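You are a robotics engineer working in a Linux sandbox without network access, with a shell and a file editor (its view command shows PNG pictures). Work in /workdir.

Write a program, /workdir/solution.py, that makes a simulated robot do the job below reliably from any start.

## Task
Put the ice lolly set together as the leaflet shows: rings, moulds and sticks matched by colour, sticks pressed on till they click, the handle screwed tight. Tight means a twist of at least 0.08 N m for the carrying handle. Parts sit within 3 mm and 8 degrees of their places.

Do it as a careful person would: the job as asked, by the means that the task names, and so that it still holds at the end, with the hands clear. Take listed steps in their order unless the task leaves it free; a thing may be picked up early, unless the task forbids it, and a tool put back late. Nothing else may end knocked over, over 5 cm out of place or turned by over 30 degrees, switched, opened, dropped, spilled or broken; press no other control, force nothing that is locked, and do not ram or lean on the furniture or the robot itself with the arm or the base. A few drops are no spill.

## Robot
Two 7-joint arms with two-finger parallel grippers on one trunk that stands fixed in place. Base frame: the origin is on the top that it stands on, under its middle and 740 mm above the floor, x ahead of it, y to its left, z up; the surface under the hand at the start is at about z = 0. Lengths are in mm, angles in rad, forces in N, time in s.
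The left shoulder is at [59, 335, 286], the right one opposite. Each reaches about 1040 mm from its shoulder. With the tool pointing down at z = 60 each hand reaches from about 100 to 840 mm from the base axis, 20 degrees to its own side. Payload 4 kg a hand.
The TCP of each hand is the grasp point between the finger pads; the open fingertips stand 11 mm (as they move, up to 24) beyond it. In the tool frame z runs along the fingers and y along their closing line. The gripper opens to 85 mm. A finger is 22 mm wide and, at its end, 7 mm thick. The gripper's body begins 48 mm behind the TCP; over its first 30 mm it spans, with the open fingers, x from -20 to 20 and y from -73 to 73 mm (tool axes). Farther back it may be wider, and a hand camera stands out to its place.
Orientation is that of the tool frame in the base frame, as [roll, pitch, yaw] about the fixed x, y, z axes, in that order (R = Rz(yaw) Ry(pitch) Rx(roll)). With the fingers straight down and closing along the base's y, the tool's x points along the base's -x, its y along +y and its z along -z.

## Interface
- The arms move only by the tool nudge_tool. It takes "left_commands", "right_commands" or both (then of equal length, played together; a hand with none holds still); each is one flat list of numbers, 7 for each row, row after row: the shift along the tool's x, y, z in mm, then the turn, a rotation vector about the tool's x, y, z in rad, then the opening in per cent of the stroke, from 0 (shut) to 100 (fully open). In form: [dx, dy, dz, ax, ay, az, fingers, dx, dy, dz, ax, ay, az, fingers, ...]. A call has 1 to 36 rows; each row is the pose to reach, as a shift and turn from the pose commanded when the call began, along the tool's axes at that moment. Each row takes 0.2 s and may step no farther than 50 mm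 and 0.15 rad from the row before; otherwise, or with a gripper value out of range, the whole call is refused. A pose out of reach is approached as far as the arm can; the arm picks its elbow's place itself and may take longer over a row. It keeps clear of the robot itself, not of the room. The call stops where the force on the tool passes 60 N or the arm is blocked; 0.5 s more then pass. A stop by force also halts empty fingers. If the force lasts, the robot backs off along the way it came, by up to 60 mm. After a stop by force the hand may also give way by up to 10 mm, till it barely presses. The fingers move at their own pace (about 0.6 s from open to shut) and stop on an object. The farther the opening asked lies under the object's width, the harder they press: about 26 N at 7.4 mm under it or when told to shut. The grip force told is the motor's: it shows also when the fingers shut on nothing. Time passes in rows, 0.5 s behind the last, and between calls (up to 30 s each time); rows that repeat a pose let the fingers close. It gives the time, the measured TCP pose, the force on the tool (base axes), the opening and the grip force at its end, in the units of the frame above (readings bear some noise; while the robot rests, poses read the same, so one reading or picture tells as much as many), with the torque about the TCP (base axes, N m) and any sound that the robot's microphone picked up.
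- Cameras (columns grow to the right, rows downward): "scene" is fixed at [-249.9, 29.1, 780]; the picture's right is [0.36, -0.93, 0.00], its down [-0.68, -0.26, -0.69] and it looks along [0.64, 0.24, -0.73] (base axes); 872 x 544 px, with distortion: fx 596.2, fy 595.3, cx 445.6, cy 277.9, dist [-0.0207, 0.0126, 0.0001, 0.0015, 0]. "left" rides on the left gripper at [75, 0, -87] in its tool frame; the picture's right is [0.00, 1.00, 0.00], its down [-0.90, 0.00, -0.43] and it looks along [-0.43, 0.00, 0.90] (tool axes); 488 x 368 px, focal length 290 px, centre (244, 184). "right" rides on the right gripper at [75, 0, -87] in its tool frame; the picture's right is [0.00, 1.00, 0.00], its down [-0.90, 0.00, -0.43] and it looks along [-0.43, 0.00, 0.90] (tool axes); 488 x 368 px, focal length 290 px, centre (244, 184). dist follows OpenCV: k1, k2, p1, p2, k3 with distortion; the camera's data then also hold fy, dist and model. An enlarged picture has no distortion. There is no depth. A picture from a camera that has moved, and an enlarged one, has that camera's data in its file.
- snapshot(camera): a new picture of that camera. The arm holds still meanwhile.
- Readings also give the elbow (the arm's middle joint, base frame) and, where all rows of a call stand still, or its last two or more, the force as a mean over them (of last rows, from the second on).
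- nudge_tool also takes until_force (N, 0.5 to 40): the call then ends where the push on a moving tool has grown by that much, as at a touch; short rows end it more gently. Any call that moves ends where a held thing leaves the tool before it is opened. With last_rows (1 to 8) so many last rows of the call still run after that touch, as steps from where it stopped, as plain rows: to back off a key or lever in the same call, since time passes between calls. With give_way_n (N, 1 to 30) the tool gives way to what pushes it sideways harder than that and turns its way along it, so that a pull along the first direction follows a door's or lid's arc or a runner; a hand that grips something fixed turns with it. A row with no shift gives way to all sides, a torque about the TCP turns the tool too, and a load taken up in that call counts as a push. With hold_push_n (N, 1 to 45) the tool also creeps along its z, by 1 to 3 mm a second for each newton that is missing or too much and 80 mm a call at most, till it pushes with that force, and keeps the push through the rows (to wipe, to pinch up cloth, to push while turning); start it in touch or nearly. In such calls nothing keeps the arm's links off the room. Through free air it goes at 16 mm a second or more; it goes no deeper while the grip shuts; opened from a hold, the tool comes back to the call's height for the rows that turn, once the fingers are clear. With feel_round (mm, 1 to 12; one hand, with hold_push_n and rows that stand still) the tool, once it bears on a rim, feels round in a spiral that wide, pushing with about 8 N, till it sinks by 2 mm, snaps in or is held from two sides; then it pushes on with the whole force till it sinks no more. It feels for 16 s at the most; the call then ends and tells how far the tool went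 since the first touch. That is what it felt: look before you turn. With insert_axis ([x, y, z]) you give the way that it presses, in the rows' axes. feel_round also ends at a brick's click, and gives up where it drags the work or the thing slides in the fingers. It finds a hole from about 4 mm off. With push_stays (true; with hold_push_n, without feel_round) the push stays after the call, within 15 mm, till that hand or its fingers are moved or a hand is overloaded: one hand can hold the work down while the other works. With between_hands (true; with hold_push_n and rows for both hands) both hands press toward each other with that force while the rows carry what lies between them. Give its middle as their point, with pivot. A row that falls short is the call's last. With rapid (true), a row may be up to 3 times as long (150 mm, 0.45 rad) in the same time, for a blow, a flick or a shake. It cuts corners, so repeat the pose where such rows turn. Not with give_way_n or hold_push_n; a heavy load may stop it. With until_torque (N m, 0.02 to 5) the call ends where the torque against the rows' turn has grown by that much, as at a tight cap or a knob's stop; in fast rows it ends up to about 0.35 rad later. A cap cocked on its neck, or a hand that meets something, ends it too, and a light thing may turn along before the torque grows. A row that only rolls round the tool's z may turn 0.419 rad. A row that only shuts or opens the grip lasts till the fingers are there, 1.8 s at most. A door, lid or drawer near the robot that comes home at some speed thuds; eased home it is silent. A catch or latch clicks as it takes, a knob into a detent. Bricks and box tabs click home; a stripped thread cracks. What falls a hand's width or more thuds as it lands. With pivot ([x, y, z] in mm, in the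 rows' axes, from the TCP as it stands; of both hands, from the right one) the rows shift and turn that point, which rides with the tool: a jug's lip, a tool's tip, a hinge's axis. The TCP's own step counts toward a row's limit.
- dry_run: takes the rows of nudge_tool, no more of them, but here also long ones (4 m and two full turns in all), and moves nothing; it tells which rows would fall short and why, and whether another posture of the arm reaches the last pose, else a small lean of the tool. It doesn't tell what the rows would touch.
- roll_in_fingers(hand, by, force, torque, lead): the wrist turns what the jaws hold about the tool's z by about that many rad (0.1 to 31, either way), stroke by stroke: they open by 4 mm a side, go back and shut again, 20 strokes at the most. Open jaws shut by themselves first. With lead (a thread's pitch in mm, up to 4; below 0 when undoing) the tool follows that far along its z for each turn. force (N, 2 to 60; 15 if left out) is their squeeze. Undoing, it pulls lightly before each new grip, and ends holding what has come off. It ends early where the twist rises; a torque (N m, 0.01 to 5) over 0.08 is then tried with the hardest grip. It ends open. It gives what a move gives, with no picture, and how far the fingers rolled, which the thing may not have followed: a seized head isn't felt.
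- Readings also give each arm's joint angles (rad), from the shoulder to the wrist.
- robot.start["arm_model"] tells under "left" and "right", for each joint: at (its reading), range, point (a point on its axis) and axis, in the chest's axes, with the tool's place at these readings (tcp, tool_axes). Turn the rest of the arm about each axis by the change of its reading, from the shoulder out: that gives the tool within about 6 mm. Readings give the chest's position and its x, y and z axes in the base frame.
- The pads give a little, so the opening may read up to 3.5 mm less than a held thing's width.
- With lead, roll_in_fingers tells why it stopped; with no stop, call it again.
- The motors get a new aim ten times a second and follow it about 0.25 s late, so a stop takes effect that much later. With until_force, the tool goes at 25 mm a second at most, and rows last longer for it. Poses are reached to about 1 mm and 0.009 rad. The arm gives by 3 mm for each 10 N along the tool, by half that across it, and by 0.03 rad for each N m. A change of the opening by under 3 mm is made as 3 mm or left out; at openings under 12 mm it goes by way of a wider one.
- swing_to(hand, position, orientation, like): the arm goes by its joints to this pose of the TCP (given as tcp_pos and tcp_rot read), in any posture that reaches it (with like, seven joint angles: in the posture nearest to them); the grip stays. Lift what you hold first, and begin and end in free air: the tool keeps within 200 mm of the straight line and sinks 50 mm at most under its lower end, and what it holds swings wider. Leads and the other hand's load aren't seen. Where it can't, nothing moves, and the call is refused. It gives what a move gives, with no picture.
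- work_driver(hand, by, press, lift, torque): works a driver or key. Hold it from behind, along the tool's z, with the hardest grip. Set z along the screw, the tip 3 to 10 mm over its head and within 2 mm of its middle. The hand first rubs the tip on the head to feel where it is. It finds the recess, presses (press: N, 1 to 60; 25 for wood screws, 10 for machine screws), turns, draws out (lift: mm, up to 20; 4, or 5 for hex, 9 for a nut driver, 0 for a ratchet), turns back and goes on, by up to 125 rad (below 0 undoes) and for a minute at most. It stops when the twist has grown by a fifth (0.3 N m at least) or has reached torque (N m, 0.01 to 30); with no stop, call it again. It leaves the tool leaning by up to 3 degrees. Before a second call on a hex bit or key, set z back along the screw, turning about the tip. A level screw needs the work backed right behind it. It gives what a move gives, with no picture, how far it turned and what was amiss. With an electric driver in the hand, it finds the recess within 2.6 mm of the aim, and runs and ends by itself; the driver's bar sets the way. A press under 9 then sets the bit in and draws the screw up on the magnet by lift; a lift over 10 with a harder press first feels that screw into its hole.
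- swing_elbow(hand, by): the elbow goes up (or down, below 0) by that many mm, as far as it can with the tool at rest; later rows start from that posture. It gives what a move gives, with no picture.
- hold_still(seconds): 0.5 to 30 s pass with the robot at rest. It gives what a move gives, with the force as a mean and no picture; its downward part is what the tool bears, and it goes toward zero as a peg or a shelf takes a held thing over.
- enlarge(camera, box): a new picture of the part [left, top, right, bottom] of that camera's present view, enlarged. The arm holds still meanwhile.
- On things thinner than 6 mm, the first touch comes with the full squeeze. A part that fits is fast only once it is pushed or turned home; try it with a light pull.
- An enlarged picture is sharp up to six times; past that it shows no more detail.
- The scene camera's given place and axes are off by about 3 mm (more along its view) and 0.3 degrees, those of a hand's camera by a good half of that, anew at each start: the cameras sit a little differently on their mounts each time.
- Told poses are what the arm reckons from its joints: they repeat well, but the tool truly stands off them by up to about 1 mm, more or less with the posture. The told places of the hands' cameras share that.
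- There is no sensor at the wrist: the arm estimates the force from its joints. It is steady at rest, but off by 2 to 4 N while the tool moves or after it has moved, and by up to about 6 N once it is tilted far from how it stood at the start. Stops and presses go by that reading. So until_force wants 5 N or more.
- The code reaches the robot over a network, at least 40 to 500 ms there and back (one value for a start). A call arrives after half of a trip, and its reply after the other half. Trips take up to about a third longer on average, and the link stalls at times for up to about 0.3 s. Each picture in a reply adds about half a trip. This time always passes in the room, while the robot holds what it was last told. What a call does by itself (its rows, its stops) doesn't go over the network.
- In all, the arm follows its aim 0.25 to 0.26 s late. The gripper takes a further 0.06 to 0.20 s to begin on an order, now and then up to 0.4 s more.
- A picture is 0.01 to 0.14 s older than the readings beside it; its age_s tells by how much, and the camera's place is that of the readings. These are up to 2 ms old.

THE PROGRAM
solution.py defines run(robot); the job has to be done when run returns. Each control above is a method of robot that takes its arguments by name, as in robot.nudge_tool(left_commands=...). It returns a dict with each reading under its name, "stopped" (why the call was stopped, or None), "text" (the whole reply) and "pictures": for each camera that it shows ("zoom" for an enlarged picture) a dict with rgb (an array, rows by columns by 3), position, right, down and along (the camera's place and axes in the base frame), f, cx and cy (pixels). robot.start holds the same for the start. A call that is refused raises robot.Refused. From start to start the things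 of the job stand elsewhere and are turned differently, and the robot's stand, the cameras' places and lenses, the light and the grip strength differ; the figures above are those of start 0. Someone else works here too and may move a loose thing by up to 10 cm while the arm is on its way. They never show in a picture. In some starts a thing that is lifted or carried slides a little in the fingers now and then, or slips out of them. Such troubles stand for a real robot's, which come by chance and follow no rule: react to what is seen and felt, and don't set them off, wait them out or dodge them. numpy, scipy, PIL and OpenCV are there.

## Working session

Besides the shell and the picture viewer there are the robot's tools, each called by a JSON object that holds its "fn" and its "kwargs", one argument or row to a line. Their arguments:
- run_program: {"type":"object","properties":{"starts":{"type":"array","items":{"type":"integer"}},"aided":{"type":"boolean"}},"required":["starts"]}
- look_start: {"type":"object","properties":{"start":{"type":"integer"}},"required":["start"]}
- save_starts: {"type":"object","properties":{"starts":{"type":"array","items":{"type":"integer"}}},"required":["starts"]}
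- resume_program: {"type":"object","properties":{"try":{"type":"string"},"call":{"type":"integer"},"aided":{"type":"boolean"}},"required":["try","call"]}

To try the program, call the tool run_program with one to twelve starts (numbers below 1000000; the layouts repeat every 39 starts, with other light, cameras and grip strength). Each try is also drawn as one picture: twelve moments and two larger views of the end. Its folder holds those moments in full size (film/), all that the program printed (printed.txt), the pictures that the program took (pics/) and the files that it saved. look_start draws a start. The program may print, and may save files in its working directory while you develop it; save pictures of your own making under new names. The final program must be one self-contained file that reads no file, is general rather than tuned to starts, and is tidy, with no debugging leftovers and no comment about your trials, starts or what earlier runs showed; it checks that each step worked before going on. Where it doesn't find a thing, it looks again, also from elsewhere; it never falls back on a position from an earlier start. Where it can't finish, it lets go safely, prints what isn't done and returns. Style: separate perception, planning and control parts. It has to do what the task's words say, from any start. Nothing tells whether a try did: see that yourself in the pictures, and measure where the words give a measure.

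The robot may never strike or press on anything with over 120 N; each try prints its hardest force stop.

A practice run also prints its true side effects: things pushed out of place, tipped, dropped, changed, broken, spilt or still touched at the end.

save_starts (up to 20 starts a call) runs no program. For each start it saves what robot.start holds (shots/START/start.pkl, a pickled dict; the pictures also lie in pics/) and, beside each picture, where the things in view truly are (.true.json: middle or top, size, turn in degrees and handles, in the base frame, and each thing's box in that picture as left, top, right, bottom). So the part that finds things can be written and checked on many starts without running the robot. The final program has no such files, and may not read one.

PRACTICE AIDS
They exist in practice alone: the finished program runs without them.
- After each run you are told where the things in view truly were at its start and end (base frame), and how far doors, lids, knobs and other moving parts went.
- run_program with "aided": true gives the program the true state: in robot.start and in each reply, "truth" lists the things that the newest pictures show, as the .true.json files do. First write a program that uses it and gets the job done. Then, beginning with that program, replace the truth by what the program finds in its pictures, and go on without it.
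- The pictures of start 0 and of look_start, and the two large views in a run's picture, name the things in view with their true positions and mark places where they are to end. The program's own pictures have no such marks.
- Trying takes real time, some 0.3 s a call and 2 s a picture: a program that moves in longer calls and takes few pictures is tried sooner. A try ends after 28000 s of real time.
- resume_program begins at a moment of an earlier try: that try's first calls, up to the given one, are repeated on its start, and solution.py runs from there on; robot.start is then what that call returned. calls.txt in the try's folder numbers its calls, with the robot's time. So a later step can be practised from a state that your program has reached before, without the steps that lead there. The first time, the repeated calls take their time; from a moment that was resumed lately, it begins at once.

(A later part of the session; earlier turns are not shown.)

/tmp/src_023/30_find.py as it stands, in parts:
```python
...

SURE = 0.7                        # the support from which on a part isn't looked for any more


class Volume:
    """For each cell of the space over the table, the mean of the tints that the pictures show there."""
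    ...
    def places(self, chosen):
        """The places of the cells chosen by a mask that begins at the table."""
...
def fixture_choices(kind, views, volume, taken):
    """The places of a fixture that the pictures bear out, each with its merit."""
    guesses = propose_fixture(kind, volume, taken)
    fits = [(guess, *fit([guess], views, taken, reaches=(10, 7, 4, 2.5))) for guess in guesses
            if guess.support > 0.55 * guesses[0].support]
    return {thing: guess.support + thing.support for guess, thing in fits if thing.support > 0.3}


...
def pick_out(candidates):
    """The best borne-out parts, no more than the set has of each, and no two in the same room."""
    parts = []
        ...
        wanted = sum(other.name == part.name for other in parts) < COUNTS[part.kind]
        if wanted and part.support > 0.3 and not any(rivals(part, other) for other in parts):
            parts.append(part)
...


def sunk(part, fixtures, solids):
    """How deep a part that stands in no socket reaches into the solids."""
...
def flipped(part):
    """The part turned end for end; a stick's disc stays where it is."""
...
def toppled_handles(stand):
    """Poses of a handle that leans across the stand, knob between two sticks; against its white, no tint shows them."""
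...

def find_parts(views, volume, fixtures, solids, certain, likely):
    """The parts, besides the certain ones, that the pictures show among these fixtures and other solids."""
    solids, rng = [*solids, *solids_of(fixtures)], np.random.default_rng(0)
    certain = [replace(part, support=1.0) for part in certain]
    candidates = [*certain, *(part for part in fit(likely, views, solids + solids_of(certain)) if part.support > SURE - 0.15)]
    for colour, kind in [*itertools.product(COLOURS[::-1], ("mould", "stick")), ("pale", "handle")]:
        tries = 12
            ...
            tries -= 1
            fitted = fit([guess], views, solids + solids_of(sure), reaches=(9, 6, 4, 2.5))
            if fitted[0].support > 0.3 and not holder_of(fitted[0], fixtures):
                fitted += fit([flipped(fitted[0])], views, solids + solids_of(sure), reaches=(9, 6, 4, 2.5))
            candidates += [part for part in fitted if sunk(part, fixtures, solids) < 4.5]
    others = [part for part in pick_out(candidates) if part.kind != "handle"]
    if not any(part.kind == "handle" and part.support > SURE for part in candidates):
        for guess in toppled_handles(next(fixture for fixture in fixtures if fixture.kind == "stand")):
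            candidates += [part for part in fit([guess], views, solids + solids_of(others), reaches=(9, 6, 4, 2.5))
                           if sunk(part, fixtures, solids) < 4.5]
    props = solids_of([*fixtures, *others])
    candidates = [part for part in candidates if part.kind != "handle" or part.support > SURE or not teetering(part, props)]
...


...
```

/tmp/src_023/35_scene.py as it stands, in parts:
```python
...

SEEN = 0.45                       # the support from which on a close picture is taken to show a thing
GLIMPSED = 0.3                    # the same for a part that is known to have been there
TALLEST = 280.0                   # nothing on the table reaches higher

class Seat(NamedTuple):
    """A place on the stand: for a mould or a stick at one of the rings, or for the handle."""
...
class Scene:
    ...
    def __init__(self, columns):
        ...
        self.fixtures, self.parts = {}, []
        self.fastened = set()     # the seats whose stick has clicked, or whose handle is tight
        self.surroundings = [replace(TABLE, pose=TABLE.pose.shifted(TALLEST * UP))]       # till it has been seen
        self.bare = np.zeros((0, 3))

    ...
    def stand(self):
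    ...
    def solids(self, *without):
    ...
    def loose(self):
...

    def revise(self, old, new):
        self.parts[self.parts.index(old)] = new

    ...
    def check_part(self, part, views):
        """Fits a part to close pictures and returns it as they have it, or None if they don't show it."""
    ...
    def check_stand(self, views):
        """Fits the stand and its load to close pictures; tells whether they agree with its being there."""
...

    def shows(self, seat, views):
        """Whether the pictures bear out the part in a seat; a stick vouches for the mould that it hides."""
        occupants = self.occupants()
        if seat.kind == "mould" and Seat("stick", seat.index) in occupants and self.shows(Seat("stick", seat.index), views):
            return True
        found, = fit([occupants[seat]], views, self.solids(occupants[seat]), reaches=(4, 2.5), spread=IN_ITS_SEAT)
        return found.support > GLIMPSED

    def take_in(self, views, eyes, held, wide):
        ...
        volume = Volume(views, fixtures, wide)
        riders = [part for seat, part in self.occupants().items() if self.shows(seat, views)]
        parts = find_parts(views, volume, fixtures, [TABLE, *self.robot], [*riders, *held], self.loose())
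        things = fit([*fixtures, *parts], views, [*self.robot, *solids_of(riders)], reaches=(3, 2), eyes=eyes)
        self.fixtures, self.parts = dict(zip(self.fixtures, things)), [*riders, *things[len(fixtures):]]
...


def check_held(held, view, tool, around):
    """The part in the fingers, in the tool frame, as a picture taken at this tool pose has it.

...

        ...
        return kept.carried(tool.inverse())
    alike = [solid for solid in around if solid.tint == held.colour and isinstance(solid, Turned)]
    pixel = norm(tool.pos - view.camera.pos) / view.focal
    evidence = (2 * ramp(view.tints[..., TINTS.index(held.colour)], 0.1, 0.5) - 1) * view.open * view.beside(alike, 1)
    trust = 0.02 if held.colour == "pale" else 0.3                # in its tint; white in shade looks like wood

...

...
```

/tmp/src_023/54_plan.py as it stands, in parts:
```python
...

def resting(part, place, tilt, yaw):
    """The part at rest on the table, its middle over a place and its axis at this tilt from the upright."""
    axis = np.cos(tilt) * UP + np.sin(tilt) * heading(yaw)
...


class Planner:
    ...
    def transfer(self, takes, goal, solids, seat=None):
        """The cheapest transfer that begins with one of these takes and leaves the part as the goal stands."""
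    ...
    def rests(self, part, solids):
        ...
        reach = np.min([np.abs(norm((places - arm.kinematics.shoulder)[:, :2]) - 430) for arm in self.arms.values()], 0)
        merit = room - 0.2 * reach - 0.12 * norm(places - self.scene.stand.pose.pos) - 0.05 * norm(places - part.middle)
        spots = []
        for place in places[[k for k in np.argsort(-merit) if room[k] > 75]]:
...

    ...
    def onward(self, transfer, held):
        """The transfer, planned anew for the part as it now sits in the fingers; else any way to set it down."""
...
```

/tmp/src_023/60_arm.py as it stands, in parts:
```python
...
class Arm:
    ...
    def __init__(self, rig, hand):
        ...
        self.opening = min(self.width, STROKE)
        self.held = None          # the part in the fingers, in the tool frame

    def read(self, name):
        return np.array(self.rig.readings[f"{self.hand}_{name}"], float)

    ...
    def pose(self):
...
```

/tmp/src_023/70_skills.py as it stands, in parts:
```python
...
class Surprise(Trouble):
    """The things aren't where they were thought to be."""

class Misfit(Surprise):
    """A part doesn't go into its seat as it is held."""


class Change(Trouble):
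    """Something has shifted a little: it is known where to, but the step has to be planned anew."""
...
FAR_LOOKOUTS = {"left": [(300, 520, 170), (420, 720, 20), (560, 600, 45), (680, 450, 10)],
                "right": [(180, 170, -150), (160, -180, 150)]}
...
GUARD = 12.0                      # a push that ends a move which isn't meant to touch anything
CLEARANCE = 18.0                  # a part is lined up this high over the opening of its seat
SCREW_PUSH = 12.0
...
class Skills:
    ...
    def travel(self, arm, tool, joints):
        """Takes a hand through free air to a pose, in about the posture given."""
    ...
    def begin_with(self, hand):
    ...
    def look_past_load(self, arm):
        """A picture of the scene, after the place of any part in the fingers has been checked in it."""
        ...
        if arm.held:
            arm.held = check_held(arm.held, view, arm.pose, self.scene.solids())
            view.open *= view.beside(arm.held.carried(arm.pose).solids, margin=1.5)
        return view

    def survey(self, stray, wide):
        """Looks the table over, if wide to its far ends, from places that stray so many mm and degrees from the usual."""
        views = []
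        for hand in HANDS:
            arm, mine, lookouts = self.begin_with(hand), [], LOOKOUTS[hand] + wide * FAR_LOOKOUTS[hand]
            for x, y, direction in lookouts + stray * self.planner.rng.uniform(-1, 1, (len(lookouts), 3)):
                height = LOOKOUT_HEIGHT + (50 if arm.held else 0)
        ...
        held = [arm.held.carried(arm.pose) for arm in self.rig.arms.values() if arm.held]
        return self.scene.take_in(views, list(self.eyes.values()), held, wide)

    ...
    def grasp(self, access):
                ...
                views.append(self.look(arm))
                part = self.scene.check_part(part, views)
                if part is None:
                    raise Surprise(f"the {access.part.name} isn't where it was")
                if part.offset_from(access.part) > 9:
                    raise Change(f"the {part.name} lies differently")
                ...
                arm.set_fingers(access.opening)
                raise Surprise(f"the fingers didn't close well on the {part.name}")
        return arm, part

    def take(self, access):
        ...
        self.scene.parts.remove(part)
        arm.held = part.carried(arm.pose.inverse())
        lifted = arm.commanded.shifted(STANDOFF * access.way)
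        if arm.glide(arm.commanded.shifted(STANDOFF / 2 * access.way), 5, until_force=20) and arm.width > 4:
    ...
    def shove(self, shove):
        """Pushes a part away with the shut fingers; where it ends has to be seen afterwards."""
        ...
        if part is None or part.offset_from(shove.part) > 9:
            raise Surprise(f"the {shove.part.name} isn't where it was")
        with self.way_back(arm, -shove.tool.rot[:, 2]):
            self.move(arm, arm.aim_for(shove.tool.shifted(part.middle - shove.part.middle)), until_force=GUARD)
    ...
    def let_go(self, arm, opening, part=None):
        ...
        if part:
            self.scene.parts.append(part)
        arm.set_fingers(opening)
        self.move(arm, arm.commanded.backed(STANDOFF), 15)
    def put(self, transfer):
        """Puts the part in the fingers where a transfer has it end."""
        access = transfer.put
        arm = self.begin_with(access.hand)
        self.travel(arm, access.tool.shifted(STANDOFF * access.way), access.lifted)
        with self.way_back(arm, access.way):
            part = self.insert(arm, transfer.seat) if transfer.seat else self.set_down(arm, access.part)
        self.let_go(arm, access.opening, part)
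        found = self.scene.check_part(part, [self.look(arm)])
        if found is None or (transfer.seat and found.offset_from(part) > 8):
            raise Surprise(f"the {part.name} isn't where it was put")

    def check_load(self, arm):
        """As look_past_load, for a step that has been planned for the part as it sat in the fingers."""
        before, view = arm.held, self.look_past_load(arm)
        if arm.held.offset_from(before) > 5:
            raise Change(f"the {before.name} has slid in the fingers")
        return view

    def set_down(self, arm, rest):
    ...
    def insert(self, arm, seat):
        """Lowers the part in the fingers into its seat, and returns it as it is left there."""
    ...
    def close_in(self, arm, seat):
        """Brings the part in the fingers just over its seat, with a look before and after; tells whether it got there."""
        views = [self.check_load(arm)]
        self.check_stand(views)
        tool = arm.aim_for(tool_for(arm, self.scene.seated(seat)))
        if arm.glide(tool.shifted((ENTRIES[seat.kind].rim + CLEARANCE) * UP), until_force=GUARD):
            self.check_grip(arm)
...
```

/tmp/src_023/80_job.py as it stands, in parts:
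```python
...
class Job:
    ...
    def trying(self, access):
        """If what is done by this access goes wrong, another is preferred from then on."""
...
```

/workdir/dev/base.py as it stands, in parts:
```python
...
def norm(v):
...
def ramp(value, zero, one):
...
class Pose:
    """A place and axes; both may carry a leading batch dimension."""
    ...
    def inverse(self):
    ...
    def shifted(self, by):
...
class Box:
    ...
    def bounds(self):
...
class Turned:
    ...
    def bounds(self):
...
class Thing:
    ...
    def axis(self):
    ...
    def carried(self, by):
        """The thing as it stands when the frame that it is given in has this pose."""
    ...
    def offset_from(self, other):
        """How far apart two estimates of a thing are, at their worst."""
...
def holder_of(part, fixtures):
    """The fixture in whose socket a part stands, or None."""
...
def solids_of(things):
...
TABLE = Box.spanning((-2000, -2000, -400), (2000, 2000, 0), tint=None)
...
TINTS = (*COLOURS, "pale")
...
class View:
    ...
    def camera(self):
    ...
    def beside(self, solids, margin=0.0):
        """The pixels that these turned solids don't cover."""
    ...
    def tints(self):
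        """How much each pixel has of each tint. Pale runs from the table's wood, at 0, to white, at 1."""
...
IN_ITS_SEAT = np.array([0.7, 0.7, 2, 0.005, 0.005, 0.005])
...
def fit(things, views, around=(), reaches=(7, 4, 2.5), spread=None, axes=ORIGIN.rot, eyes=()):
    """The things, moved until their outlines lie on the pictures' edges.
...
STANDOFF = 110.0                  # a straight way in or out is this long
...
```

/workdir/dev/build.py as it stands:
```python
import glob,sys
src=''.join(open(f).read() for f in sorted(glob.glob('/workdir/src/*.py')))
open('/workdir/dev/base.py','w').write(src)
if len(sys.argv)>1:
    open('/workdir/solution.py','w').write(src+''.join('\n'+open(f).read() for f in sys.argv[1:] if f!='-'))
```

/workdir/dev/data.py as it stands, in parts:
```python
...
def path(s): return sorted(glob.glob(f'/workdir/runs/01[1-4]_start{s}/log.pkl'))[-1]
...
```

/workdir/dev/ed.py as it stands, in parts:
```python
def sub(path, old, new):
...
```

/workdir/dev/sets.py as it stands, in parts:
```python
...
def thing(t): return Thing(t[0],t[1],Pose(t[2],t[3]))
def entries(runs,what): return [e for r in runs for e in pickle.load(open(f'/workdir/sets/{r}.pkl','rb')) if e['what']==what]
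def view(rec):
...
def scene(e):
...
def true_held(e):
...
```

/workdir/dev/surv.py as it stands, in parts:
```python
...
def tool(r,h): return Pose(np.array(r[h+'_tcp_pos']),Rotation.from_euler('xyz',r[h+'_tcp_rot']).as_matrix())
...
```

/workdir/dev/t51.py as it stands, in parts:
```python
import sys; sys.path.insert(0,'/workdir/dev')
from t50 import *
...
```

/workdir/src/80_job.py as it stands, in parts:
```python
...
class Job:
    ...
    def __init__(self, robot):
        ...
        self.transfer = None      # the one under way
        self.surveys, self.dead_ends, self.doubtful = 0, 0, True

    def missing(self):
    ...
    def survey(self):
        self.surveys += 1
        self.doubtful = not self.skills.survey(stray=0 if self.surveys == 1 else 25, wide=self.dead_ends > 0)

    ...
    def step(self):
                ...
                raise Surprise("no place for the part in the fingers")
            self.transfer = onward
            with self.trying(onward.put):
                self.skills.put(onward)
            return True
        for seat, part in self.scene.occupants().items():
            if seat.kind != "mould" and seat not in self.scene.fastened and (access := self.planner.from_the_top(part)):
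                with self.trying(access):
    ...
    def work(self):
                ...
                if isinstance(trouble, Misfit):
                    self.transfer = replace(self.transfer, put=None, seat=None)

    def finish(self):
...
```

```bash
cd /workdir; cat > /tmp/e1.py <<'EOF'
import sys; sys.path.insert(0,'/workdir/dev')
from ed import sub
F,S,P,A,K,J=('src/30_find.py','src/35_scene.py','src/54_plan.py','src/60_arm.py','src/70_skills.py','src/80_job.py')
# 1
sub(S,'''    alike = [solid for solid in around if solid.tint == held.colour and isinstance(solid, Turned)]
    pixel = norm(tool.pos - view.camera.pos) / view.focal
    evidence = (2 * ramp(view.tints[..., TINTS.index(held.colour)], 0.1, 0.5) - 1) * view.open * view.beside(alike, 1)
''','''    depth, pixel = norm(kept.middle - view.camera.pos), norm(tool.pos - view.camera.pos) / view.focal
    telling = view.open * view.beside([solid for solid in around if isinstance(solid, Turned) and (
        solid.tint == held.colour or norm(solid.bounds[0] - view.camera.pos) < depth + 20)], 1)
    evidence = (2 * ramp(view.tints[..., TINTS.index(held.colour)], 0.1, 0.5) - 1) * telling
''')
# 2
sub(A,'''        self.held = None          # the part in the fingers, in the tool frame
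''','''        self.held = None          # the part in the fingers, in the tool frame
        self.first_width = 0.0    # the opening at which they took it
        self.slides = 0           # how often it has slid in them since
''')
sub(K,'''class Misfit(Surprise):
    """A part doesn't go into its seat as it is held."""
''','''class Misfit(Trouble):
    """A part can't go into its seat as it is held."""
''')
sub(K,'''            arm.held = check_held(arm.held, view, arm.pose, self.scene.solids())
''','''            before, arm.held = arm.held, check_held(arm.held, view, arm.pose, self.scene.solids())
            arm.slides += arm.held.offset_from(before) > 5
''')
sub(K,'''        arm.held = part.carried(arm.pose.inverse())
''','''        arm.held, arm.first_width, arm.slides = part.carried(arm.pose.inverse()), arm.width, 0
''')
sub(K,'''        before, view = arm.held, self.look_past_load(arm)
        if arm.held.offset_from(before) > 5:
            raise Change(f"the {before.name} has slid in the fingers")
        return view
''','''        before, view = arm.slides, self.look_past_load(arm)
        if before < arm.slides <= 2 * MOST_SLIDES:
            raise Change(f"the {arm.held.name} has slid in the fingers")
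        return view

    def check_hold(self, arm):
        """A part that sits at the fingers' very edge, or in a way that can't be told, isn't taken over the stand."""
        unclear = arm.slides and abs(arm.held.axis[2]) < 0.95 and arm.held.support < 0.6
        if unclear or arm.slides > MOST_SLIDES or arm.width < arm.first_width - 1.3:
            raise Misfit(f"the {arm.held.name} is held badly")
''')
sub(K,'''        arm = self.begin_with(access.hand)
        self.travel(arm, access.tool.shifted(STANDOFF * access.way), access.lifted)
''','''        arm = self.begin_with(access.hand)
        if transfer.seat:
            self.check_hold(arm)
        self.travel(arm, access.tool.shifted(STANDOFF * access.way), access.lifted)
''')
sub(K,'''        views = [self.check_load(arm)]
        self.check_stand(views)
''','''        views = [self.check_load(arm)]
        self.check_hold(arm)
        self.check_stand(views)
''')
sub(K,'''CLEARANCE = 18.0 ''','''MOST_SLIDES = 2                   # a part that has slid more often is set down and taken anew
CLEARANCE = 18.0 ''')
EOF
python3 /tmp/e1.py; grep -n "held\b" src/35_scene.py | head -30; cat dev/t44.py; cat dev/sets.py | head -70; ls sets
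```

```text
104:    def take_in(self, views, eyes, held, wide):
105:        """Finds everything but the parts held anew in pictures of the whole table; tells whether they show the fixtures."""
118:        parts = find_parts(views, volume, fixtures, [TABLE, *self.robot], [*riders, *held], self.loose())
129:def check_held(held, view, tool, around):
134:        return fit([held.carried(tool @ change)], [view], around, reaches, spread, tool.rot)[0]
141:        solid.tint == held.colour or norm(solid.bounds[0] - view.camera.pos) < depth + 20)], 1)
142:    evidence = (2 * ramp(view.tints[..., TINTS.index(held.colour)], 0.1, 0.5) - 1) * telling
143:    trust = 0.02 if held.colour == "pale" else 0.3                # in its tint; white in shade looks like wood
153:               for slide in (0 * X, 9 * down, 18 * down, 9 * held.axis, -9 * held.axis)]
import sys,glob; sys.path.insert(0,'dev')
from sets import *
for run in [f.split('/')[-1][:-4] for f in sorted(glob.glob('sets/02*.pkl'))]:
    prev=None
    for e in entries([run],'held'):
        T=true_held(e); rec=e['views'][0]; h=thing(e['thing']); r=thing(e['result'])
        if T is None: continue
        if e['caller']=='take': prev=h
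        if prev is not None and T.offset_from(prev)>4.5 and not (run=='022_start61' and rec['n']>589):
            tool=Pose(*rec['tool']); ang=lambda t:np.degrees(np.arctan2(t.axis[0],-t.axis[2]))
            print(run[9:],rec['n'],T.kind,e['caller'][:5],f'slant {ang(prev):.0f}->{ang(T):.0f} dmid',(T.middle-prev.middle).round(),'down',(tool.rot[2]*-1).round(1),f'est err {r.offset_from(T):.1f}')
        elif r.offset_from(T)>4.5 and T.kind!='handle': print(run[9:],rec['n'],T.kind,e['caller'][:5],f'   EST ERR {r.offset_from(T):.1f}')
        prev=T
import pickle,cv2,numpy as np,base as B
from base import *
cv2.setNumThreads(1); np.set_printoptions(suppress=True,linewidth=200)
N={'stand':'lolly stand','mould':'lolly mould','stick':'lolly stick','handle':'carrying handle'}
def thing(t): return Thing(t[0],t[1],Pose(t[2],t[3]))
def entries(runs,what): return [e for r in runs for e in pickle.load(open(f'/workdir/sets/{r}.pkl','rb')) if e['what']==what]
def view(rec):
    eye=Eye(); eye.wood=rec['wood']; eye.mount=Pose(*rec['mount'])
    return View({**rec['pic'],'rgb':cv2.imdecode(rec['pic']['rgb'],1)},eye,Pose(*rec['tool']),rec['width'])
def scene(e):
    s=Scene([Turned(axial_pose((59,y,0)),COLUMN,None) for y in (335,-335)]); s.surroundings=[TABLE]
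    s.fixtures={f[0]:thing(f) for f in e['scene']['fixtures']}; s.parts=[thing(p) for p in e['scene']['parts']]; return s
def true_held(e):
    rec=e['views'][0]; tool=Pose(*rec['tool']); h=thing(e['thing'])
    T=[t for t in rec['truth'] or [] if t['name']==N[h.kind] and norm(t['centre']-tool.pos)<85]
    if not T: return None
    t=min(T,key=lambda t:norm(t['centre']-h.carried(tool).middle)); c=tool.local(np.array(t['centre'],float))
    a=np.radians(np.arange(0,360,0.25)); ax=np.stack([np.sin(a),0*a,np.cos(a)],-1)
    grip=np.array([0,0,10.])-c
    miss=norm(np.cross(ax,grip))
    cost=np.abs(np.degrees(np.arccos(np.clip((ax@tool.rot.T)[:,2],-1,1)))-t.get('tilt',0))+0.3*np.maximum(miss-12,0)+0.02*np.degrees(np.arccos(np.clip(ax@h.axis,-1,1)))
    k=ax[cost.argmin()]; return h.placed(axial_pose(c-h.length/2*k,k))
def draw(v,things,cols=((0,255,255),(255,0,255),(255,255,0)),scale=1.5,label=''):
    im=cv2.resize(v.rgb[...,::-1].astype(np.uint8),None,fx=scale,fy=scale,interpolation=cv2.INTER_CUBIC)
    for t,c in zip(things,cols):
        for s in (t.solids if t else []):
            if s.tint:
                for p in (v.project(s.outline(v.camera.pos)[0])+0.5)*scale:
                    if np.abs(p).max()<5000: cv2.circle(im,tuple(int(x) for x in p),1,c,-1)
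    cv2.putText(im,label,(5,20),0,0.6,(0,255,255),2); return im
def save(ims,w=3,out='/workdir/v/a.png'):
    while len(ims)%w: ims.append(ims[0]*0)
    cv2.imwrite(out,np.vstack([np.hstack(ims[i:i+w]) for i in range(0,len(ims),w)]))
017_start11.pkl
017_start12.pkl
017_start2.pkl
017_start5.pkl
021_start11.pkl
021_start30.pkl
021_start5.pkl
021_start9.pkl
022_start39.pkl
022_start43.pkl
022_start45.pkl
022_start51.pkl
022_start55.pkl
022_start61.pkl
022_start74.pkl
022_start75.pkl
023_start41.pkl
023_start45.pkl
023_start48.pkl
023_start52.pkl
023_start61.pkl
023_start67.pkl
```

```bash
cd /workdir; export OMP_NUM_THREADS=1 OPENBLAS_NUM_THREADS=1; python3 dev/build.py; cat > dev/t54.py <<'EOF'
import sys,glob; sys.path.insert(0,'dev')
from sets import *
for run in sys.argv[1:]:
    n=bad=0
    for e in entries([run],'held'):
        T=true_held(e)
        if T is None: continue
        rec=e['views'][0]; h=thing(e['thing']); old=thing(e['result']); tool=Pose(*rec['tool'])
        new=check_held(h,view(rec),tool,scene(e).solids()); n+=1
        if max(old.offset_from(T),new.offset_from(T))>4.5:
            print(run,rec['n'],h.name,e['caller'][:6],f'prior {h.offset_from(T):.1f} old {old.offset_from(T):.1f} new {new.offset_from(T):.1f} sup {new.support:.2f}',flush=True)
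    print(run,n,'entries')
EOF
(python3 dev/t54.py 023_start48 023_start41 022_start61 022_start39 > /tmp/a.txt &  python3 dev/t54.py 023_start45 023_start52 023_start61 023_start67 022_start75 022_start74 > /tmp/b.txt; wait); cat /tmp/a.txt /tmp/b.txt | cut -c1-120 | head -90
```

```text
023_start48 104 green mould check_ prior 4.4 old 5.3 new 5.3 sup 0.90
023_start48 111 green mould check_ prior 4.3 old 4.5 new 4.5 sup 0.90
023_start48 113 green mould check_ prior 4.7 old 4.8 new 4.8 sup 0.88
023_start48 211 blue mould check_ prior 3.4 old 32.5 new 3.6 sup 0.66
023_start48 214 blue mould check_ prior 35.6 old 5.9 new 5.9 sup 0.88
023_start48 217 blue mould check_ prior 5.9 old 5.2 new 5.2 sup 0.87
023_start48 219 blue mould check_ prior 4.9 old 28.5 new 4.9 sup 0.80
023_start48 222 blue mould check_ prior 34.5 old 5.2 new 5.2 sup 0.89
023_start48 227 blue mould check_ prior 4.6 old 30.2 new 4.9 sup 0.74
023_start48 230 blue mould check_ prior 36.6 old 5.8 new 5.8 sup 0.88
023_start48 233 blue mould check_ prior 5.4 old 5.5 new 5.5 sup 0.88
023_start48 235 blue mould check_ prior 4.5 old 32.8 new 5.0 sup 0.73
023_start48 238 blue mould check_ prior 37.0 old 5.1 new 5.1 sup 0.89
023_start48 241 blue mould check_ prior 5.6 old 5.1 new 5.1 sup 0.87
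023_start48 243 blue mould check_ prior 4.1 old 38.7 new 4.2 sup 0.80
023_start48 246 blue mould check_ prior 39.8 old 6.8 new 6.8 sup 0.90
023_start48 249 blue mould check_ prior 6.1 old 5.2 new 5.2 sup 0.86
023_start48 251 blue mould check_ prior 5.0 old 37.1 new 5.0 sup 0.79
023_start48 254 blue mould check_ prior 37.5 old 5.1 new 5.1 sup 0.89
023_start48 257 blue mould check_ prior 5.2 old 4.6 new 4.6 sup 0.89
023_start48 259 blue mould check_ prior 5.2 old 34.3 new 5.4 sup 0.78
023_start48 262 blue mould check_ prior 38.5 old 5.6 new 5.6 sup 0.89
023_start48 265 blue mould check_ prior 6.5 old 6.5 new 6.5 sup 0.87
023_start48 267 blue mould check_ prior 4.8 old 16.5 new 5.0 sup 0.76
023_start48 275 blue mould check_ prior 3.3 old 36.3 new 3.4 sup 0.75
023_start48 278 blue mould check_ prior 37.2 old 4.8 new 4.8 sup 0.90
023_start48 281 blue mould check_ prior 4.7 old 4.8 new 4.8 sup 0.89
023_start48 283 blue mould check_ prior 3.6 old 35.8 new 3.7 sup 0.73
023_start48 286 blue mould check_ prior 36.8 old 5.2 new 5.2 sup 0.89
023_start48 291 blue mould check_ prior 4.3 old 30.7 new 4.8 sup 0.73
023_start48 294 blue mould check_ prior 36.9 old 5.9 new 5.9 sup 0.89
023_start48 299 blue mould check_ prior 4.3 old 20.3 new 4.3 sup 0.78
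023_start48 305 blue mould check_ prior 4.5 old 4.9 new 4.9 sup 0.89
023_start48 307 blue mould check_ prior 2.8 old 18.0 new 2.8 sup 0.69
023_start48 315 blue mould check_ prior 3.5 old 35.7 new 3.3 sup 0.73
023_start48 318 blue mould check_ prior 36.7 old 5.4 new 5.4 sup 0.87
023_start48 323 blue mould check_ prior 4.3 old 37.7 new 4.2 sup 0.72
023_start48 326 blue mould check_ prior 38.5 old 5.7 new 5.7 sup 0.88
023_start48 329 blue mould check_ prior 5.3 old 5.4 new 5.4 sup 0.88
023_start48 331 blue mould check_ prior 5.6 old 13.3 new 6.1 sup 0.73
023_start48 334 blue mould check_ prior 20.4 old 5.5 new 5.5 sup 0.89
023_start48 339 blue mould check_ prior 4.1 old 36.6 new 4.2 sup 0.78
023_start48 342 blue mould check_ prior 37.1 old 5.5 new 5.5 sup 0.89
023_start48 345 blue mould check_ prior 5.5 old 5.8 new 5.8 sup 0.88
023_start48 347 blue mould check_ prior 4.0 old 19.5 new 3.9 sup 0.71
023_start48 355 blue mould check_ prior 3.1 old 36.3 new 3.3 sup 0.73
023_start48 363 blue mould check_ prior 3.4 old 35.2 new 3.3 sup 0.73
023_start48 366 blue mould check_ prior 35.1 old 5.0 new 5.0 sup 0.88
023_start48 369 blue mould check_ prior 5.7 old 5.6 new 5.6 sup 0.88
023_start48 371 blue mould check_ prior 4.8 old 36.8 new 4.8 sup 0.72
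023_start48 379 blue mould check_ prior 3.7 old 37.6 new 3.8 sup 0.75
023_start48 382 blue mould check_ prior 38.1 old 6.4 new 6.4 sup 0.87
023_start48 385 blue mould check_ prior 5.7 old 4.8 new 4.8 sup 0.89
023_start48 387 blue mould check_ prior 5.4 old 28.2 new 5.5 sup 0.74
023_start48 390 blue mould check_ prior 34.6 old 5.6 new 5.6 sup 0.88
023_start48 395 blue mould check_ prior 4.0 old 20.7 new 4.1 sup 0.70
023_start48 403 blue mould check_ prior 3.8 old 36.2 new 3.9 sup 0.71
023_start48 406 blue mould check_ prior 37.3 old 5.5 new 5.5 sup 0.88
023_start48 409 blue mould check_ prior 5.2 old 5.1 new 5.1 sup 0.85
023_start48 411 blue mould check_ prior 4.7 old 39.4 new 4.7 sup 0.76
023_start48 414 blue mould check_ prior 39.9 old 6.5 new 6.5 sup 0.87
023_start48 417 blue mould check_ prior 6.3 old 5.2 new 5.2 sup 0.86
023_start48 419 blue mould check_ prior 4.6 old 36.8 new 4.6 sup 0.72
023_start48 422 blue mould check_ prior 37.8 old 5.8 new 5.8 sup 0.87
023_start48 427 blue mould check_ prior 4.9 old 38.3 new 4.9 sup 0.73
023_start48 430 blue mould check_ prior 38.2 old 5.8 new 5.8 sup 0.89
023_start48 433 blue mould check_ prior 6.2 old 6.3 new 6.3 sup 0.89
023_start48 435 blue mould check_ prior 4.1 old 19.9 new 3.9 sup 0.72
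023_start48 443 blue mould check_ prior 2.9 old 36.2 new 3.0 sup 0.78
023_start48 446 blue mould check_ prior 37.8 old 5.6 new 5.6 sup 0.87
023_start48 451 blue mould check_ prior 3.9 old 37.8 new 3.9 sup 0.72
023_start48 454 blue mould check_ prior 39.5 old 6.4 new 6.4 sup 0.88
023_start48 459 blue mould check_ prior 6.0 old 34.8 new 5.9 sup 0.71
023_start48 462 blue mould check_ prior 38.8 old 6.3 new 6.3 sup 0.89
023_start48 465 blue mould check_ prior 5.7 old 5.6 new 5.6 sup 0.85
023_start48 467 blue mould check_ prior 5.7 old 34.3 new 5.9 sup 0.72
023_start48 470 blue mould check_ prior 39.6 old 5.9 new 5.9 sup 0.86
023_start48 473 blue mould check_ prior 5.2 old 5.1 new 5.1 sup 0.87
023_start48 475 blue mould check_ prior 4.8 old 38.4 new 4.8 sup 0.73
023_start48 478 blue mould check_ prior 39.0 old 5.9 new 5.9 sup 0.87
023_start48 481 blue mould check_ prior 6.0 old 5.5 new 5.5 sup 0.87
023_start48 483 blue mould check_ prior 4.6 old 33.9 new 4.5 sup 0.72
023_start48 486 blue mould check_ prior 34.4 old 5.4 new 5.4 sup 0.88
023_start48 489 blue mould check_ prior 5.6 old 4.7 new 4.7 sup 0.88
023_start48 491 blue mould check_ prior 3.0 old 18.2 new 3.1 sup 0.71
023_start48 499 blue mould check_ prior 3.9 old 37.1 new 3.9 sup 0.77
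023_start48 507 blue mould check_ prior 3.3 old 36.4 new 3.5 sup 0.77
023_start48 510 blue mould check_ prior 37.0 old 5.5 new 5.5 sup 0.86
023_start48 513 blue mould check_ prior 5.7 old 5.9 new 5.9 sup 0.86
023_start48 515 blue mould check_ prior 5.9 old 34.9 new 5.8 sup 0.65
```

```bash
cd /workdir; cat /tmp/a.txt /tmp/b.txt | awk '/entries/{print;next} {for(i=1;i<=NF;i++){if($i=="old")o=$(i+1); if($i=="new")n=$(i+1)} if (n>7 || (n-o>1.5)) print}' | cut -c1-120 | head -70
```

```text
023_start48 181 entries
023_start41 163 blue mould check_ prior 0.9 old 11.2 new 11.2 sup 0.84
023_start41 166 blue mould check_ prior 6.5 old 9.9 new 9.9 sup 0.86
023_start41 453 handle check_ prior 7.7 old 9.3 new 9.3 sup 0.90
023_start41 51 entries
022_start61 93 red mould check_ prior 1.4 old 1.1 new 9.0 sup 0.86
022_start61 592 handle survey prior 118.8 old 119.2 new 119.3 sup 0.42
022_start61 594 handle survey prior 119.5 old 119.6 new 119.6 sup 0.22
022_start61 596 handle survey prior 97.9 old 98.5 new 117.9 sup 0.49
022_start61 598 handle survey prior 98.6 old 98.9 new 154.4 sup 0.53
022_start61 601 handle survey prior 98.3 old 98.7 new 98.8 sup 0.47
022_start61 603 handle survey prior 99.4 old 99.5 new 99.6 sup 0.35
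022_start61 605 handle survey prior 120.4 old 120.5 new 120.4 sup 0.25
022_start61 782 handle check_ prior 6.2 old 5.5 new 8.8 sup 0.89
022_start61 799 handle check_ prior 11.7 old 14.1 new 14.2 sup 0.88
022_start61 801 handle check_ prior 13.7 old 13.5 new 16.0 sup 0.86
022_start61 824 handle check_ prior 18.2 old 17.9 new 13.9 sup 0.85
022_start61 826 handle check_ prior 17.8 old 17.4 new 8.7 sup 0.88
022_start61 67 entries
022_start39 67 entries
023_start45 130 blue mould take prior 2.8 old 7.6 new 7.6 sup 0.77
023_start45 132 blue mould check_ prior 8.1 old 7.7 new 7.7 sup 0.85
023_start45 134 blue mould check_ prior 6.9 old 14.3 new 14.3 sup 0.88
023_start45 137 blue mould check_ prior 11.2 old 10.7 new 10.7 sup 0.83
023_start45 139 blue mould check_ prior 10.5 old 10.9 new 10.9 sup 0.79
023_start45 144 blue mould check_ prior 10.4 old 9.6 new 9.6 sup 0.86
023_start45 146 blue mould check_ prior 9.1 old 9.2 new 9.2 sup 0.80
023_start45 169 blue mould check_ prior 9.5 old 9.0 new 9.0 sup 0.84
023_start45 171 blue mould check_ prior 9.4 old 9.3 new 9.3 sup 0.84
023_start45 206 blue mould survey prior 7.6 old 7.2 new 7.2 sup 0.78
023_start45 62 entries
023_start52 160 blue mould check_ prior 3.6 old 11.9 new 11.9 sup 0.84
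023_start52 163 blue mould check_ prior 9.6 old 11.1 new 11.1 sup 0.85
023_start52 442 handle check_ prior 6.8 old 7.3 new 7.3 sup 0.84
023_start52 444 handle check_ prior 5.6 old 10.4 new 10.4 sup 0.90
023_start52 54 entries
023_start61 277 red stick take prior 74.5 old 14.1 new 14.1 sup 0.51
023_start61 280 red stick check_ prior 8.3 old 12.0 new 12.0 sup 0.83
023_start61 285 red stick check_ prior 6.7 old 7.4 new 7.4 sup 0.80
023_start61 43 entries
023_start67 47 entries
022_start75 47 entries
022_start74 430 green stick take prior 26.4 old 17.5 new 17.5 sup 0.64
022_start74 433 green stick check_ prior 18.2 old 18.1 new 18.1 sup 0.64
022_start74 49 entries
```

```bash
cd /workdir; cat > /tmp/e2.py <<'EOF'
import sys; sys.path.insert(0,'/workdir/dev')
from ed import sub
F,S,P,A,K,J=('src/30_find.py','src/35_scene.py','src/54_plan.py','src/60_arm.py','src/70_skills.py','src/80_job.py')
sub(F,'''def find_parts(views, volume, fixtures, solids, certain, likely):
    """The parts, besides the certain ones, that the pictures show among these fixtures and other solids."""
    solids, rng = [*solids, *solids_of(fixtures)], np.random.default_rng(0)
    certain = [replace(part, support=1.0) for part in certain]
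    candidates = [*certain, *(part for part in fit(likely, views, solids + solids_of(certain)) if part.support > SURE - 0.15)]
''','''def doubt(part, ghosts):
    """How much more support a part needs for being where one like it has been sought in vain."""
    return min(0.2 * sum(ghost.name == part.name and ghost.offset_from(part) < 20 for ghost in ghosts), SURE - GLIMPSED)


def find_parts(views, volume, fixtures, solids, certain, likely, ghosts):
    """The parts, besides the certain ones, that the pictures show among these fixtures and other solids."""
    solids, rng = [*solids, *solids_of(fixtures)], np.random.default_rng(0)
    stand = next(fixture for fixture in fixtures if fixture.kind == "stand")

    def fitted(guess, beside):
        """The guess as the pictures have it, if that can be; an empty mould looks much like one with a stick."""
        part, = fit([guess], views, solids + solids_of(beside), reaches=(9, 6, 4, 2.5))
        unlikely = part.kind == "stick" and holder_of(part, [stand]) and part.support < SURE
        possible = not unlikely and sunk(part, fixtures, solids) < 4.5
        return replace(part, support=possible * (part.support - doubt(part, ghosts)))

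    certain = [replace(part, support=1.0) for part in certain]
    candidates = [*certain, *(part for part in fit(likely, views, solids + solids_of(certain))
                              if part.support > SURE - 0.15 + doubt(part, ghosts))]
''')
sub(F,'''            fitted = fit([guess], views, solids + solids_of(sure), reaches=(9, 6, 4, 2.5))
            if fitted[0].support > 0.3 and not holder_of(fitted[0], fixtures):
                fitted += fit([flipped(fitted[0])], views, solids + solids_of(sure), reaches=(9, 6, 4, 2.5))
            candidates += [part for part in fitted if sunk(part, fixtures, solids) < 4.5]
''','''            candidates.append(part := fitted(guess, sure))
            if part.support > GLIMPSED and not holder_of(part, fixtures):
                candidates.append(fitted(flipped(part), sure))
''')
EOF
sed -n '/^def find_parts/,/^def find_wall/p' src/30_find.py >/dev/null; cat dev/t6.py dev/surv.py
```

```text
import sys,time,pickle; sys.path.insert(0,'dev')
import data,cv2,numpy as np, base as B
from base import *
cv2.setNumThreads(1)
N={'stand':'lolly stand','leaflet':'lolly leaflet','stick board':'stick board','mould board':'mould board','mould':'lolly mould','stick':'lolly stick','handle':'carrying handle'}
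for s in map(int,sys.argv[1:]):
    views,eyes=data.views(s,B); TT=data.truth(s); T={t['name']:t for t in TT}
    t0=time.time(); sc=Scene([Turned(axial_pose((59,y,0)),COLUMN,None) for y in (335,-335)])
    sc.take_in(views,list(eyes.values()),[],False); t3=time.time()
    pickle.dump(dict(fixtures={k:(v.pose.pos,v.pose.rot) for k,v in sc.fixtures.items()},parts=[(p.kind,p.colour,p.pose.pos,p.pose.rot) for p in sc.parts],
      wall=(sc.surroundings[1].pose.pos,sc.surroundings[1].pose.rot,sc.surroundings[1].half),clutter=[(b.centres,b.radii) for b in sc.surroundings[2:]],bare=sc.bare),open(f'v/scene{s}.pkl','wb'))
    def err(p): return min(norm(p.middle-t['centre']) for t in TT if t['name']==N[p.kind])
    ps=sc.parts; e=np.array([err(p) for p in ps])
    bad=[f'{p.name}{p.middle.round()} e{x:.0f} s{p.support:.2f}' for p,x in zip(ps,e) if x>5]
    miss=[(t['name'],t['centre'],t['tilt']) for t in TT if t['name'] in('lolly mould','lolly stick','carrying handle') and min(norm(p.middle-t['centre']) for p in ps)>5]
    w=sc.surroundings[1]; n=w.pose.rot[:,1]
    print(s,f'{len(ps)} e{np.median(e):.1f} wall {np.degrees(np.arctan2(n[1],n[0])):.0f} {w.pose.pos@n-w.half[1]:.0f} bare {len(sc.bare)} clutter',[(len(b.centres),*b.centres.mean(0)[:2].round().tolist()) for b in sc.surroundings[2:]],*bad,*miss,flush=True)
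"""surveys of a run, independent of the code that made them"""
import sys; sys.path.insert(0,'/workdir/dev')
import rp,numpy as np,cv2,base as B
from base import *
cv2.setNumThreads(1); np.set_printoptions(suppress=True,linewidth=200)
N={'stand':'lolly stand','leaflet':'lolly leaflet','stick board':'stick board','mould board':'mould board','mould':'lolly mould','stick':'lolly stick','handle':'carrying handle'}
def tool(r,h): return Pose(np.array(r[h+'_tcp_pos']),Rotation.from_euler('xyz',r[h+'_tcp_rot']).as_matrix())
def surveys(C):
    out=[];cur=[];last=None
    for n in range(1,len(C)):
        name,kw,r=C[n]
        if isinstance(r,str): continue
        if name=='snapshot':
            h=kw['camera']; t=tool(last,h)
            ok=t.rot[2,2]<-0.995 and min(abs(t.pos[2]-380),abs(t.pos[2]-430))<4
            if cur and (not ok or (h=='left' and cur[-1][1]=='right')):
                if len(cur)>9: out.append(cur)
                cur=[]
            if ok: cur.append((n,h,t,last[h+'_grip_width']))
        elif name!='dry_run': last=r
    if len(cur)>9: out.append(cur)
    return out
def views(C,S,eyes):
    V=[View(rp.pic(C,n),eyes[h],t,w) for n,h,t,w in S]
    for e in eyes.values():
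        if e.wood is None: e.balance([v for v in V if v.eye is e])
    return V
def truth(C,S):
    res=[]
    for n,*_ in S[::-1]:
        for t in C[n][2].get('truth') or []:
            if not any(r['name']==t['name'] and norm(np.subtract(r['centre'],t['centre']))<6 for r in res): res.append(t)
    return res
def new_scene(): return Scene([Turned(axial_pose((59,y,0)),COLUMN,None) for y in (335,-335)])
def report(sc,TT):
    s=[]
    for k,f in sc.fixtures.items():
        t=[t for t in TT if t['name']==N[k]]
        if t and k!='leaflet':
            e=norm((f.pose.pos-t[0]['centre'])[:2]); a=(np.degrees(np.arctan2(f.pose.rot[1,0],f.pose.rot[0,0]))-t[0]['yaw']+90)%180-90
            if k=='stick board': a=(np.degrees(np.arctan2(f.pose.rot[1,0],f.pose.rot[0,0]))-t[0]['yaw']+180)%360-180
            if e>2.5 or abs(a)>2: s.append(f'[{k} e{e:.0f} a{a:.0f} s{f.support:.2f}]')
    def err(p): return min([norm(p.middle-t['centre']) for t in TT if t['name']==N[p.kind]],default=999)
    s+=[f'{p.name}{p.middle.round()} e{err(p):.0f} s{p.support:.2f}' for p in sc.parts if err(p)>5]
    s+=[f"MISS {t['name'][-6:]}{t['centre']} t{t['tilt']}" for t in TT if t['name'] in('lolly mould','lolly stick','carrying handle') and min([norm(p.middle-t['centre']) for p in sc.parts],default=99)>5]
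    s+=[f'H e{err(p):.1f} s{p.support:.2f}' for p in sc.parts if p.kind=='handle']
    return ' '.join(s)
if __name__=='__main__':
    for a in sys.argv[1:]:
        run,_,which=a.rstrip('w').partition(':'); C=rp.load(run); SS=surveys(C); eyes={h:Eye() for h in HANDS}; views(C,SS[0],eyes)
        for k in ([int(x) for x in which.split(',')] if which else [0]):
            sc=new_scene(); ok=sc.take_in(views(C,SS[k],eyes),list(eyes.values()),[],"w" in a); print(run[4:],f'{k}/{len(SS)}',ok,len(sc.parts),report(sc,truth(C,SS[k])),flush=True)
```

```bash
cd /workdir; cat > /tmp/e2.py <<'EOF'
import sys; sys.path.insert(0,'/workdir/dev')
from ed import sub
F,S,P,A,K,J=('src/30_find.py','src/35_scene.py','src/54_plan.py','src/60_arm.py','src/70_skills.py','src/80_job.py')
sub(F,'''SURE = 0.7                        # the support from which on a part isn't looked for any more
''','''SURE = 0.7                        # the support from which on a part isn't looked for any more
SEEN = 0.45                       # the support from which on a close picture is taken to show a thing
GLIMPSED = 0.3                    # the least support of a thing that is taken to be there at all
''')
sub(S,'''SEEN = 0.45                       # the support from which on a close picture is taken to show a thing
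GLIMPSED = 0.3                    # the same for a part that is known to have been there
''','')
sub(F,"for guess, thing in fits if thing.support > 0.3}","for guess, thing in fits if thing.support > GLIMPSED}")
sub(F,"if wanted and part.support > 0.3 and","if wanted and part.support > GLIMPSED and")
sub(F,'''def find_parts(views, volume, fixtures, solids, certain, likely):
    """The parts, besides the certain ones, that the pictures show among these fixtures and other solids."""
    solids, rng = [*solids, *solids_of(fixtures)], np.random.default_rng(0)
    certain = [replace(part, support=1.0) for part in certain]
    candidates = [*certain, *(part for part in fit(likely, views, solids + solids_of(certain)) if part.support > SURE - 0.15)]
''','''def doubt(part, ghosts):
    """How much more support a part needs for being where ones like it have been sought in vain."""
    return min(0.2 * sum(ghost.name == part.name and ghost.offset_from(part) < 20 for ghost in ghosts), SURE - GLIMPSED)


def find_parts(views, volume, fixtures, solids, certain, likely, ghosts):
    """The parts, besides the certain ones, that the pictures show among these fixtures and other solids."""
    solids, rng = [*solids, *solids_of(fixtures)], np.random.default_rng(0)
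    stand = next(fixture for fixture in fixtures if fixture.kind == "stand")

    def credible(parts):
        """Those that can be there, with their support less the doubt; an empty mould looks much like a full one."""
        return [replace(part, support=part.support - doubt(part, ghosts)) for part in parts
                if sunk(part, fixtures, solids) < 4.5
                and (part.support > SURE or part.kind != "stick" or not holder_of(part, [stand]))]

    certain = [replace(part, support=1.0) for part in certain]
    candidates = [*certain, *(part for part in fit(likely, views, solids + solids_of(certain))
                              if part.support > SURE - 0.15 + doubt(part, ghosts))]
''')
sub(F,'''            if fitted[0].support > 0.3 and not''','''            if fitted[0].support > GLIMPSED and not''')
sub(F,'''            candidates += [part for part in fitted if sunk(part, fixtures, solids) < 4.5]
''','''            candidates += credible(fitted)
''')
sub(F,'''        for guess in toppled_handles(next(fixture for fixture in fixtures if fixture.kind == "stand")):
            candidates += [part for part in fit([guess], views, solids + solids_of(others), reaches=(9, 6, 4, 2.5))
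                           if sunk(part, fixtures, solids) < 4.5]
''','''        for guess in toppled_handles(stand):
            candidates += credible(fit([guess], views, solids + solids_of(others), reaches=(9, 6, 4, 2.5)))
''')
sub(S,'''        self.fastened = set()     # the seats whose stick has clicked, or whose handle is tight
''','''        self.fastened = set()     # the seats whose stick has clicked, or whose handle is tight
        self.ghosts = []          # the parts that weren't there when a hand came for them
''')
sub(S,'''    def revise(self, old, new):
''','''    def add(self, part):
        self.parts.append(part)
        self.ghosts = [ghost for ghost in self.ghosts if norm(ghost.middle - part.middle) > 30]

    def revise(self, old, new):
''')
sub(S,'''    def shows(self, seat, views):
        """Whether the pictures bear out the part in a seat; a stick vouches for the mould that it hides."""
        occupants = self.occupants()
        if seat.kind == "mould" and Seat("stick", seat.index) in occupants and self.shows(Seat("stick", seat.index), views):
            return True
        found, = fit([occupants[seat]], views, self.solids(occupants[seat]), reaches=(4, 2.5), spread=IN_ITS_SEAT)
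        return found.support > GLIMPSED
''','''    def shows(self, seat, views, ghosts=()):
        """Whether the pictures bear out the part in a seat; a stick vouches for the mould that it hides."""
        occupants, above = self.occupants(), Seat("stick", seat.index)
        if seat.kind == "mould" and above in occupants and self.shows(above, views, ghosts):
            return True
        found, = fit([occupants[seat]], views, self.solids(occupants[seat]), reaches=(4, 2.5), spread=IN_ITS_SEAT)
        return found.support > GLIMPSED + doubt(found, ghosts)
''')
sub(S,'''if self.shows(seat, views)]
        parts = find_parts(views, volume, fixtures, [TABLE, *self.robot], [*riders, *held], self.loose())
''','''if self.shows(seat, views, self.ghosts)]
        parts = find_parts(views, volume, fixtures, [TABLE, *self.robot], [*riders, *held], self.loose(), self.ghosts)
''')
sub(K,'''                part = self.scene.check_part(part, views)
                if part is None:
                    raise Surprise(f"the {access.part.name} isn't where it was")
''','''                part = self.scene.check_part(part, views)
                if part is None:
                    raise self.missed(access.part, "isn't where it was")
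''')
sub(K,'''                raise Surprise(f"the fingers didn't close well on the {part.name}")
        return arm, part
''','''                raise self.missed(part, "isn't between the fingers")
        return arm, part

    def missed(self, part, how):
        """The surprise that a part isn't there; it won't be believed in so readily again."""
        self.scene.ghosts.append(part)
        return Surprise(f"the {part.name} {how}")
''')
sub(K,'''            raise Surprise(f"the {shove.part.name} isn't where it was")
''','''            raise self.missed(shove.part, "isn't where it was")
''')
sub(K,'''            raise Surprise(f"the {part.name} isn't where it was put")
''','''            raise self.missed(part, "isn't where it was put")
''')
sub(K,"            self.scene.parts.append(part)\n","            self.scene.add(part)\n")
# job
sub(J,"self.doubtful = not self.skills.survey(stray=0 if self.surveys == 1 else 25, wide=self.dead_ends > 0)",
      "self.doubtful = not self.skills.survey(again=self.surveys > 1)")
sub(K,'''    def survey(self, stray, wide):
        """Looks the table over, if wide to its far ends, from places that stray so many mm and degrees from the usual."""
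''','''    def survey(self, again):
        """Looks the table over; if again, to its far ends and from places that stray a little from the usual."""
''')
sub(K,"LOOKOUTS[hand] + wide * FAR_LOOKOUTS[hand]","LOOKOUTS[hand] + again * FAR_LOOKOUTS[hand]")
sub(K,"lookouts + stray * self.planner.rng.uniform(-1, 1, (len(lookouts), 3))","lookouts + again * self.planner.rng.uniform(-25, 25, (len(lookouts), 3))")
sub(K,"list(self.eyes.values()), held, wide)","list(self.eyes.values()), held, wide=again)")
sub(J,'''            self.transfer = onward
            with self.trying(onward.put):
                self.skills.put(onward)
            return True
''','''            self.transfer = onward
            with self.trying(onward.put):
                self.skills.put(onward)
            self.doubtful, self.misfit = self.misfit, False
            return True
''')
sub(J,'''        self.surveys, self.dead_ends, self.doubtful = 0, 0, True
''','''        self.surveys, self.dead_ends = 0, 0
        self.doubtful = True      # whether the table has to be looked over before anything else
        self.misfit = False       # whether it has to be once the part in the fingers is set down
''')
sub(J,'''        self.surveys += 1
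''','''        self.surveys, self.misfit = self.surveys + 1, False
''')
sub(J,'''                    self.transfer = replace(self.transfer, put=None, seat=None)
''','''                    self.transfer, self.misfit = replace(self.transfer, put=None, seat=None), True
''')
# 4
sub(P,'''        merit = room - 0.2 * reach - 0.12 * norm(places - self.scene.stand.pose.pos) - 0.05 * norm(places - part.middle)
''','''        merit = room + 0.6 * np.minimum(depths_within(places), 60) - 0.2 * reach
        merit -= 0.12 * norm(places - self.scene.stand.pose.pos) + 0.05 * norm(places - part.middle)
''')
sub(P,'''def resting(part, place, tilt, yaw):
''','''def depths_within(places):
    """How far each of some places on the table lies within the hull of them all."""
    hull = cv2.convexHull(np.float32(places[:, :2])) if len(places) else None
    return np.array([cv2.pointPolygonTest(hull, (x, y), True) for x, y, _ in places.tolist()])


def resting(part, place, tilt, yaw):
''')
EOF
python3 /tmp/e2.py; export OMP_NUM_THREADS=1 OPENBLAS_NUM_THREADS=1; python3 dev/build.py; cat dev/t52.py
```

```text
import sys,glob; sys.path.insert(0,'dev')
from sets import *
V={'loose':CLOSE_UP_FIXTURE,'t.5':np.array([.5,.5,.3,.002,.002,.006]),'t.25':np.array([.25,.25,.2,.002,.002,.003]),'t.12':np.array([.12,.12,.1,.001,.001,.0015])}
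for run in sys.argv[1:]:
    E=[e for e in entries([run],'stand') if e['caller']=='check_stand'][:44]; cur={k:thing(E[0]['thing']) for k in V}; out={k:[] for k in V}; sup={k:[] for k in V}
    for e in E:
        vs=[view(r) for r in e['views']]; T=[t for t in e['views'][-1]['truth'] if t['name']=='lolly stand']
        for k,spread in V.items():
            s=scene(e); s.move_stand(cur[k]); B.CLOSE_UP_FIXTURE=spread; s.check_stand(vs); cur[k]=s.stand
            if T:
                yaw=np.radians(T[0]['yaw']); y0=np.arctan2(s.stand.pose.rot[1,0],s.stand.pose.rot[0,0]); yaw+=np.pi*round((y0-yaw)/np.pi)
                out[k].append(s.stand.offset_from(s.stand.placed(flat_pose(*np.array(T[0]['centre'][:2],float),yaw)))); sup[k].append(s.stand.support)
    print(run,' | '.join(f'{k} med {np.median(o):.1f} max {np.sort(o)[-3:].round(1)} dsup {max(np.subtract(sup["loose"],sup[k])):.2f}' for k,o in out.items()),flush=True)
```

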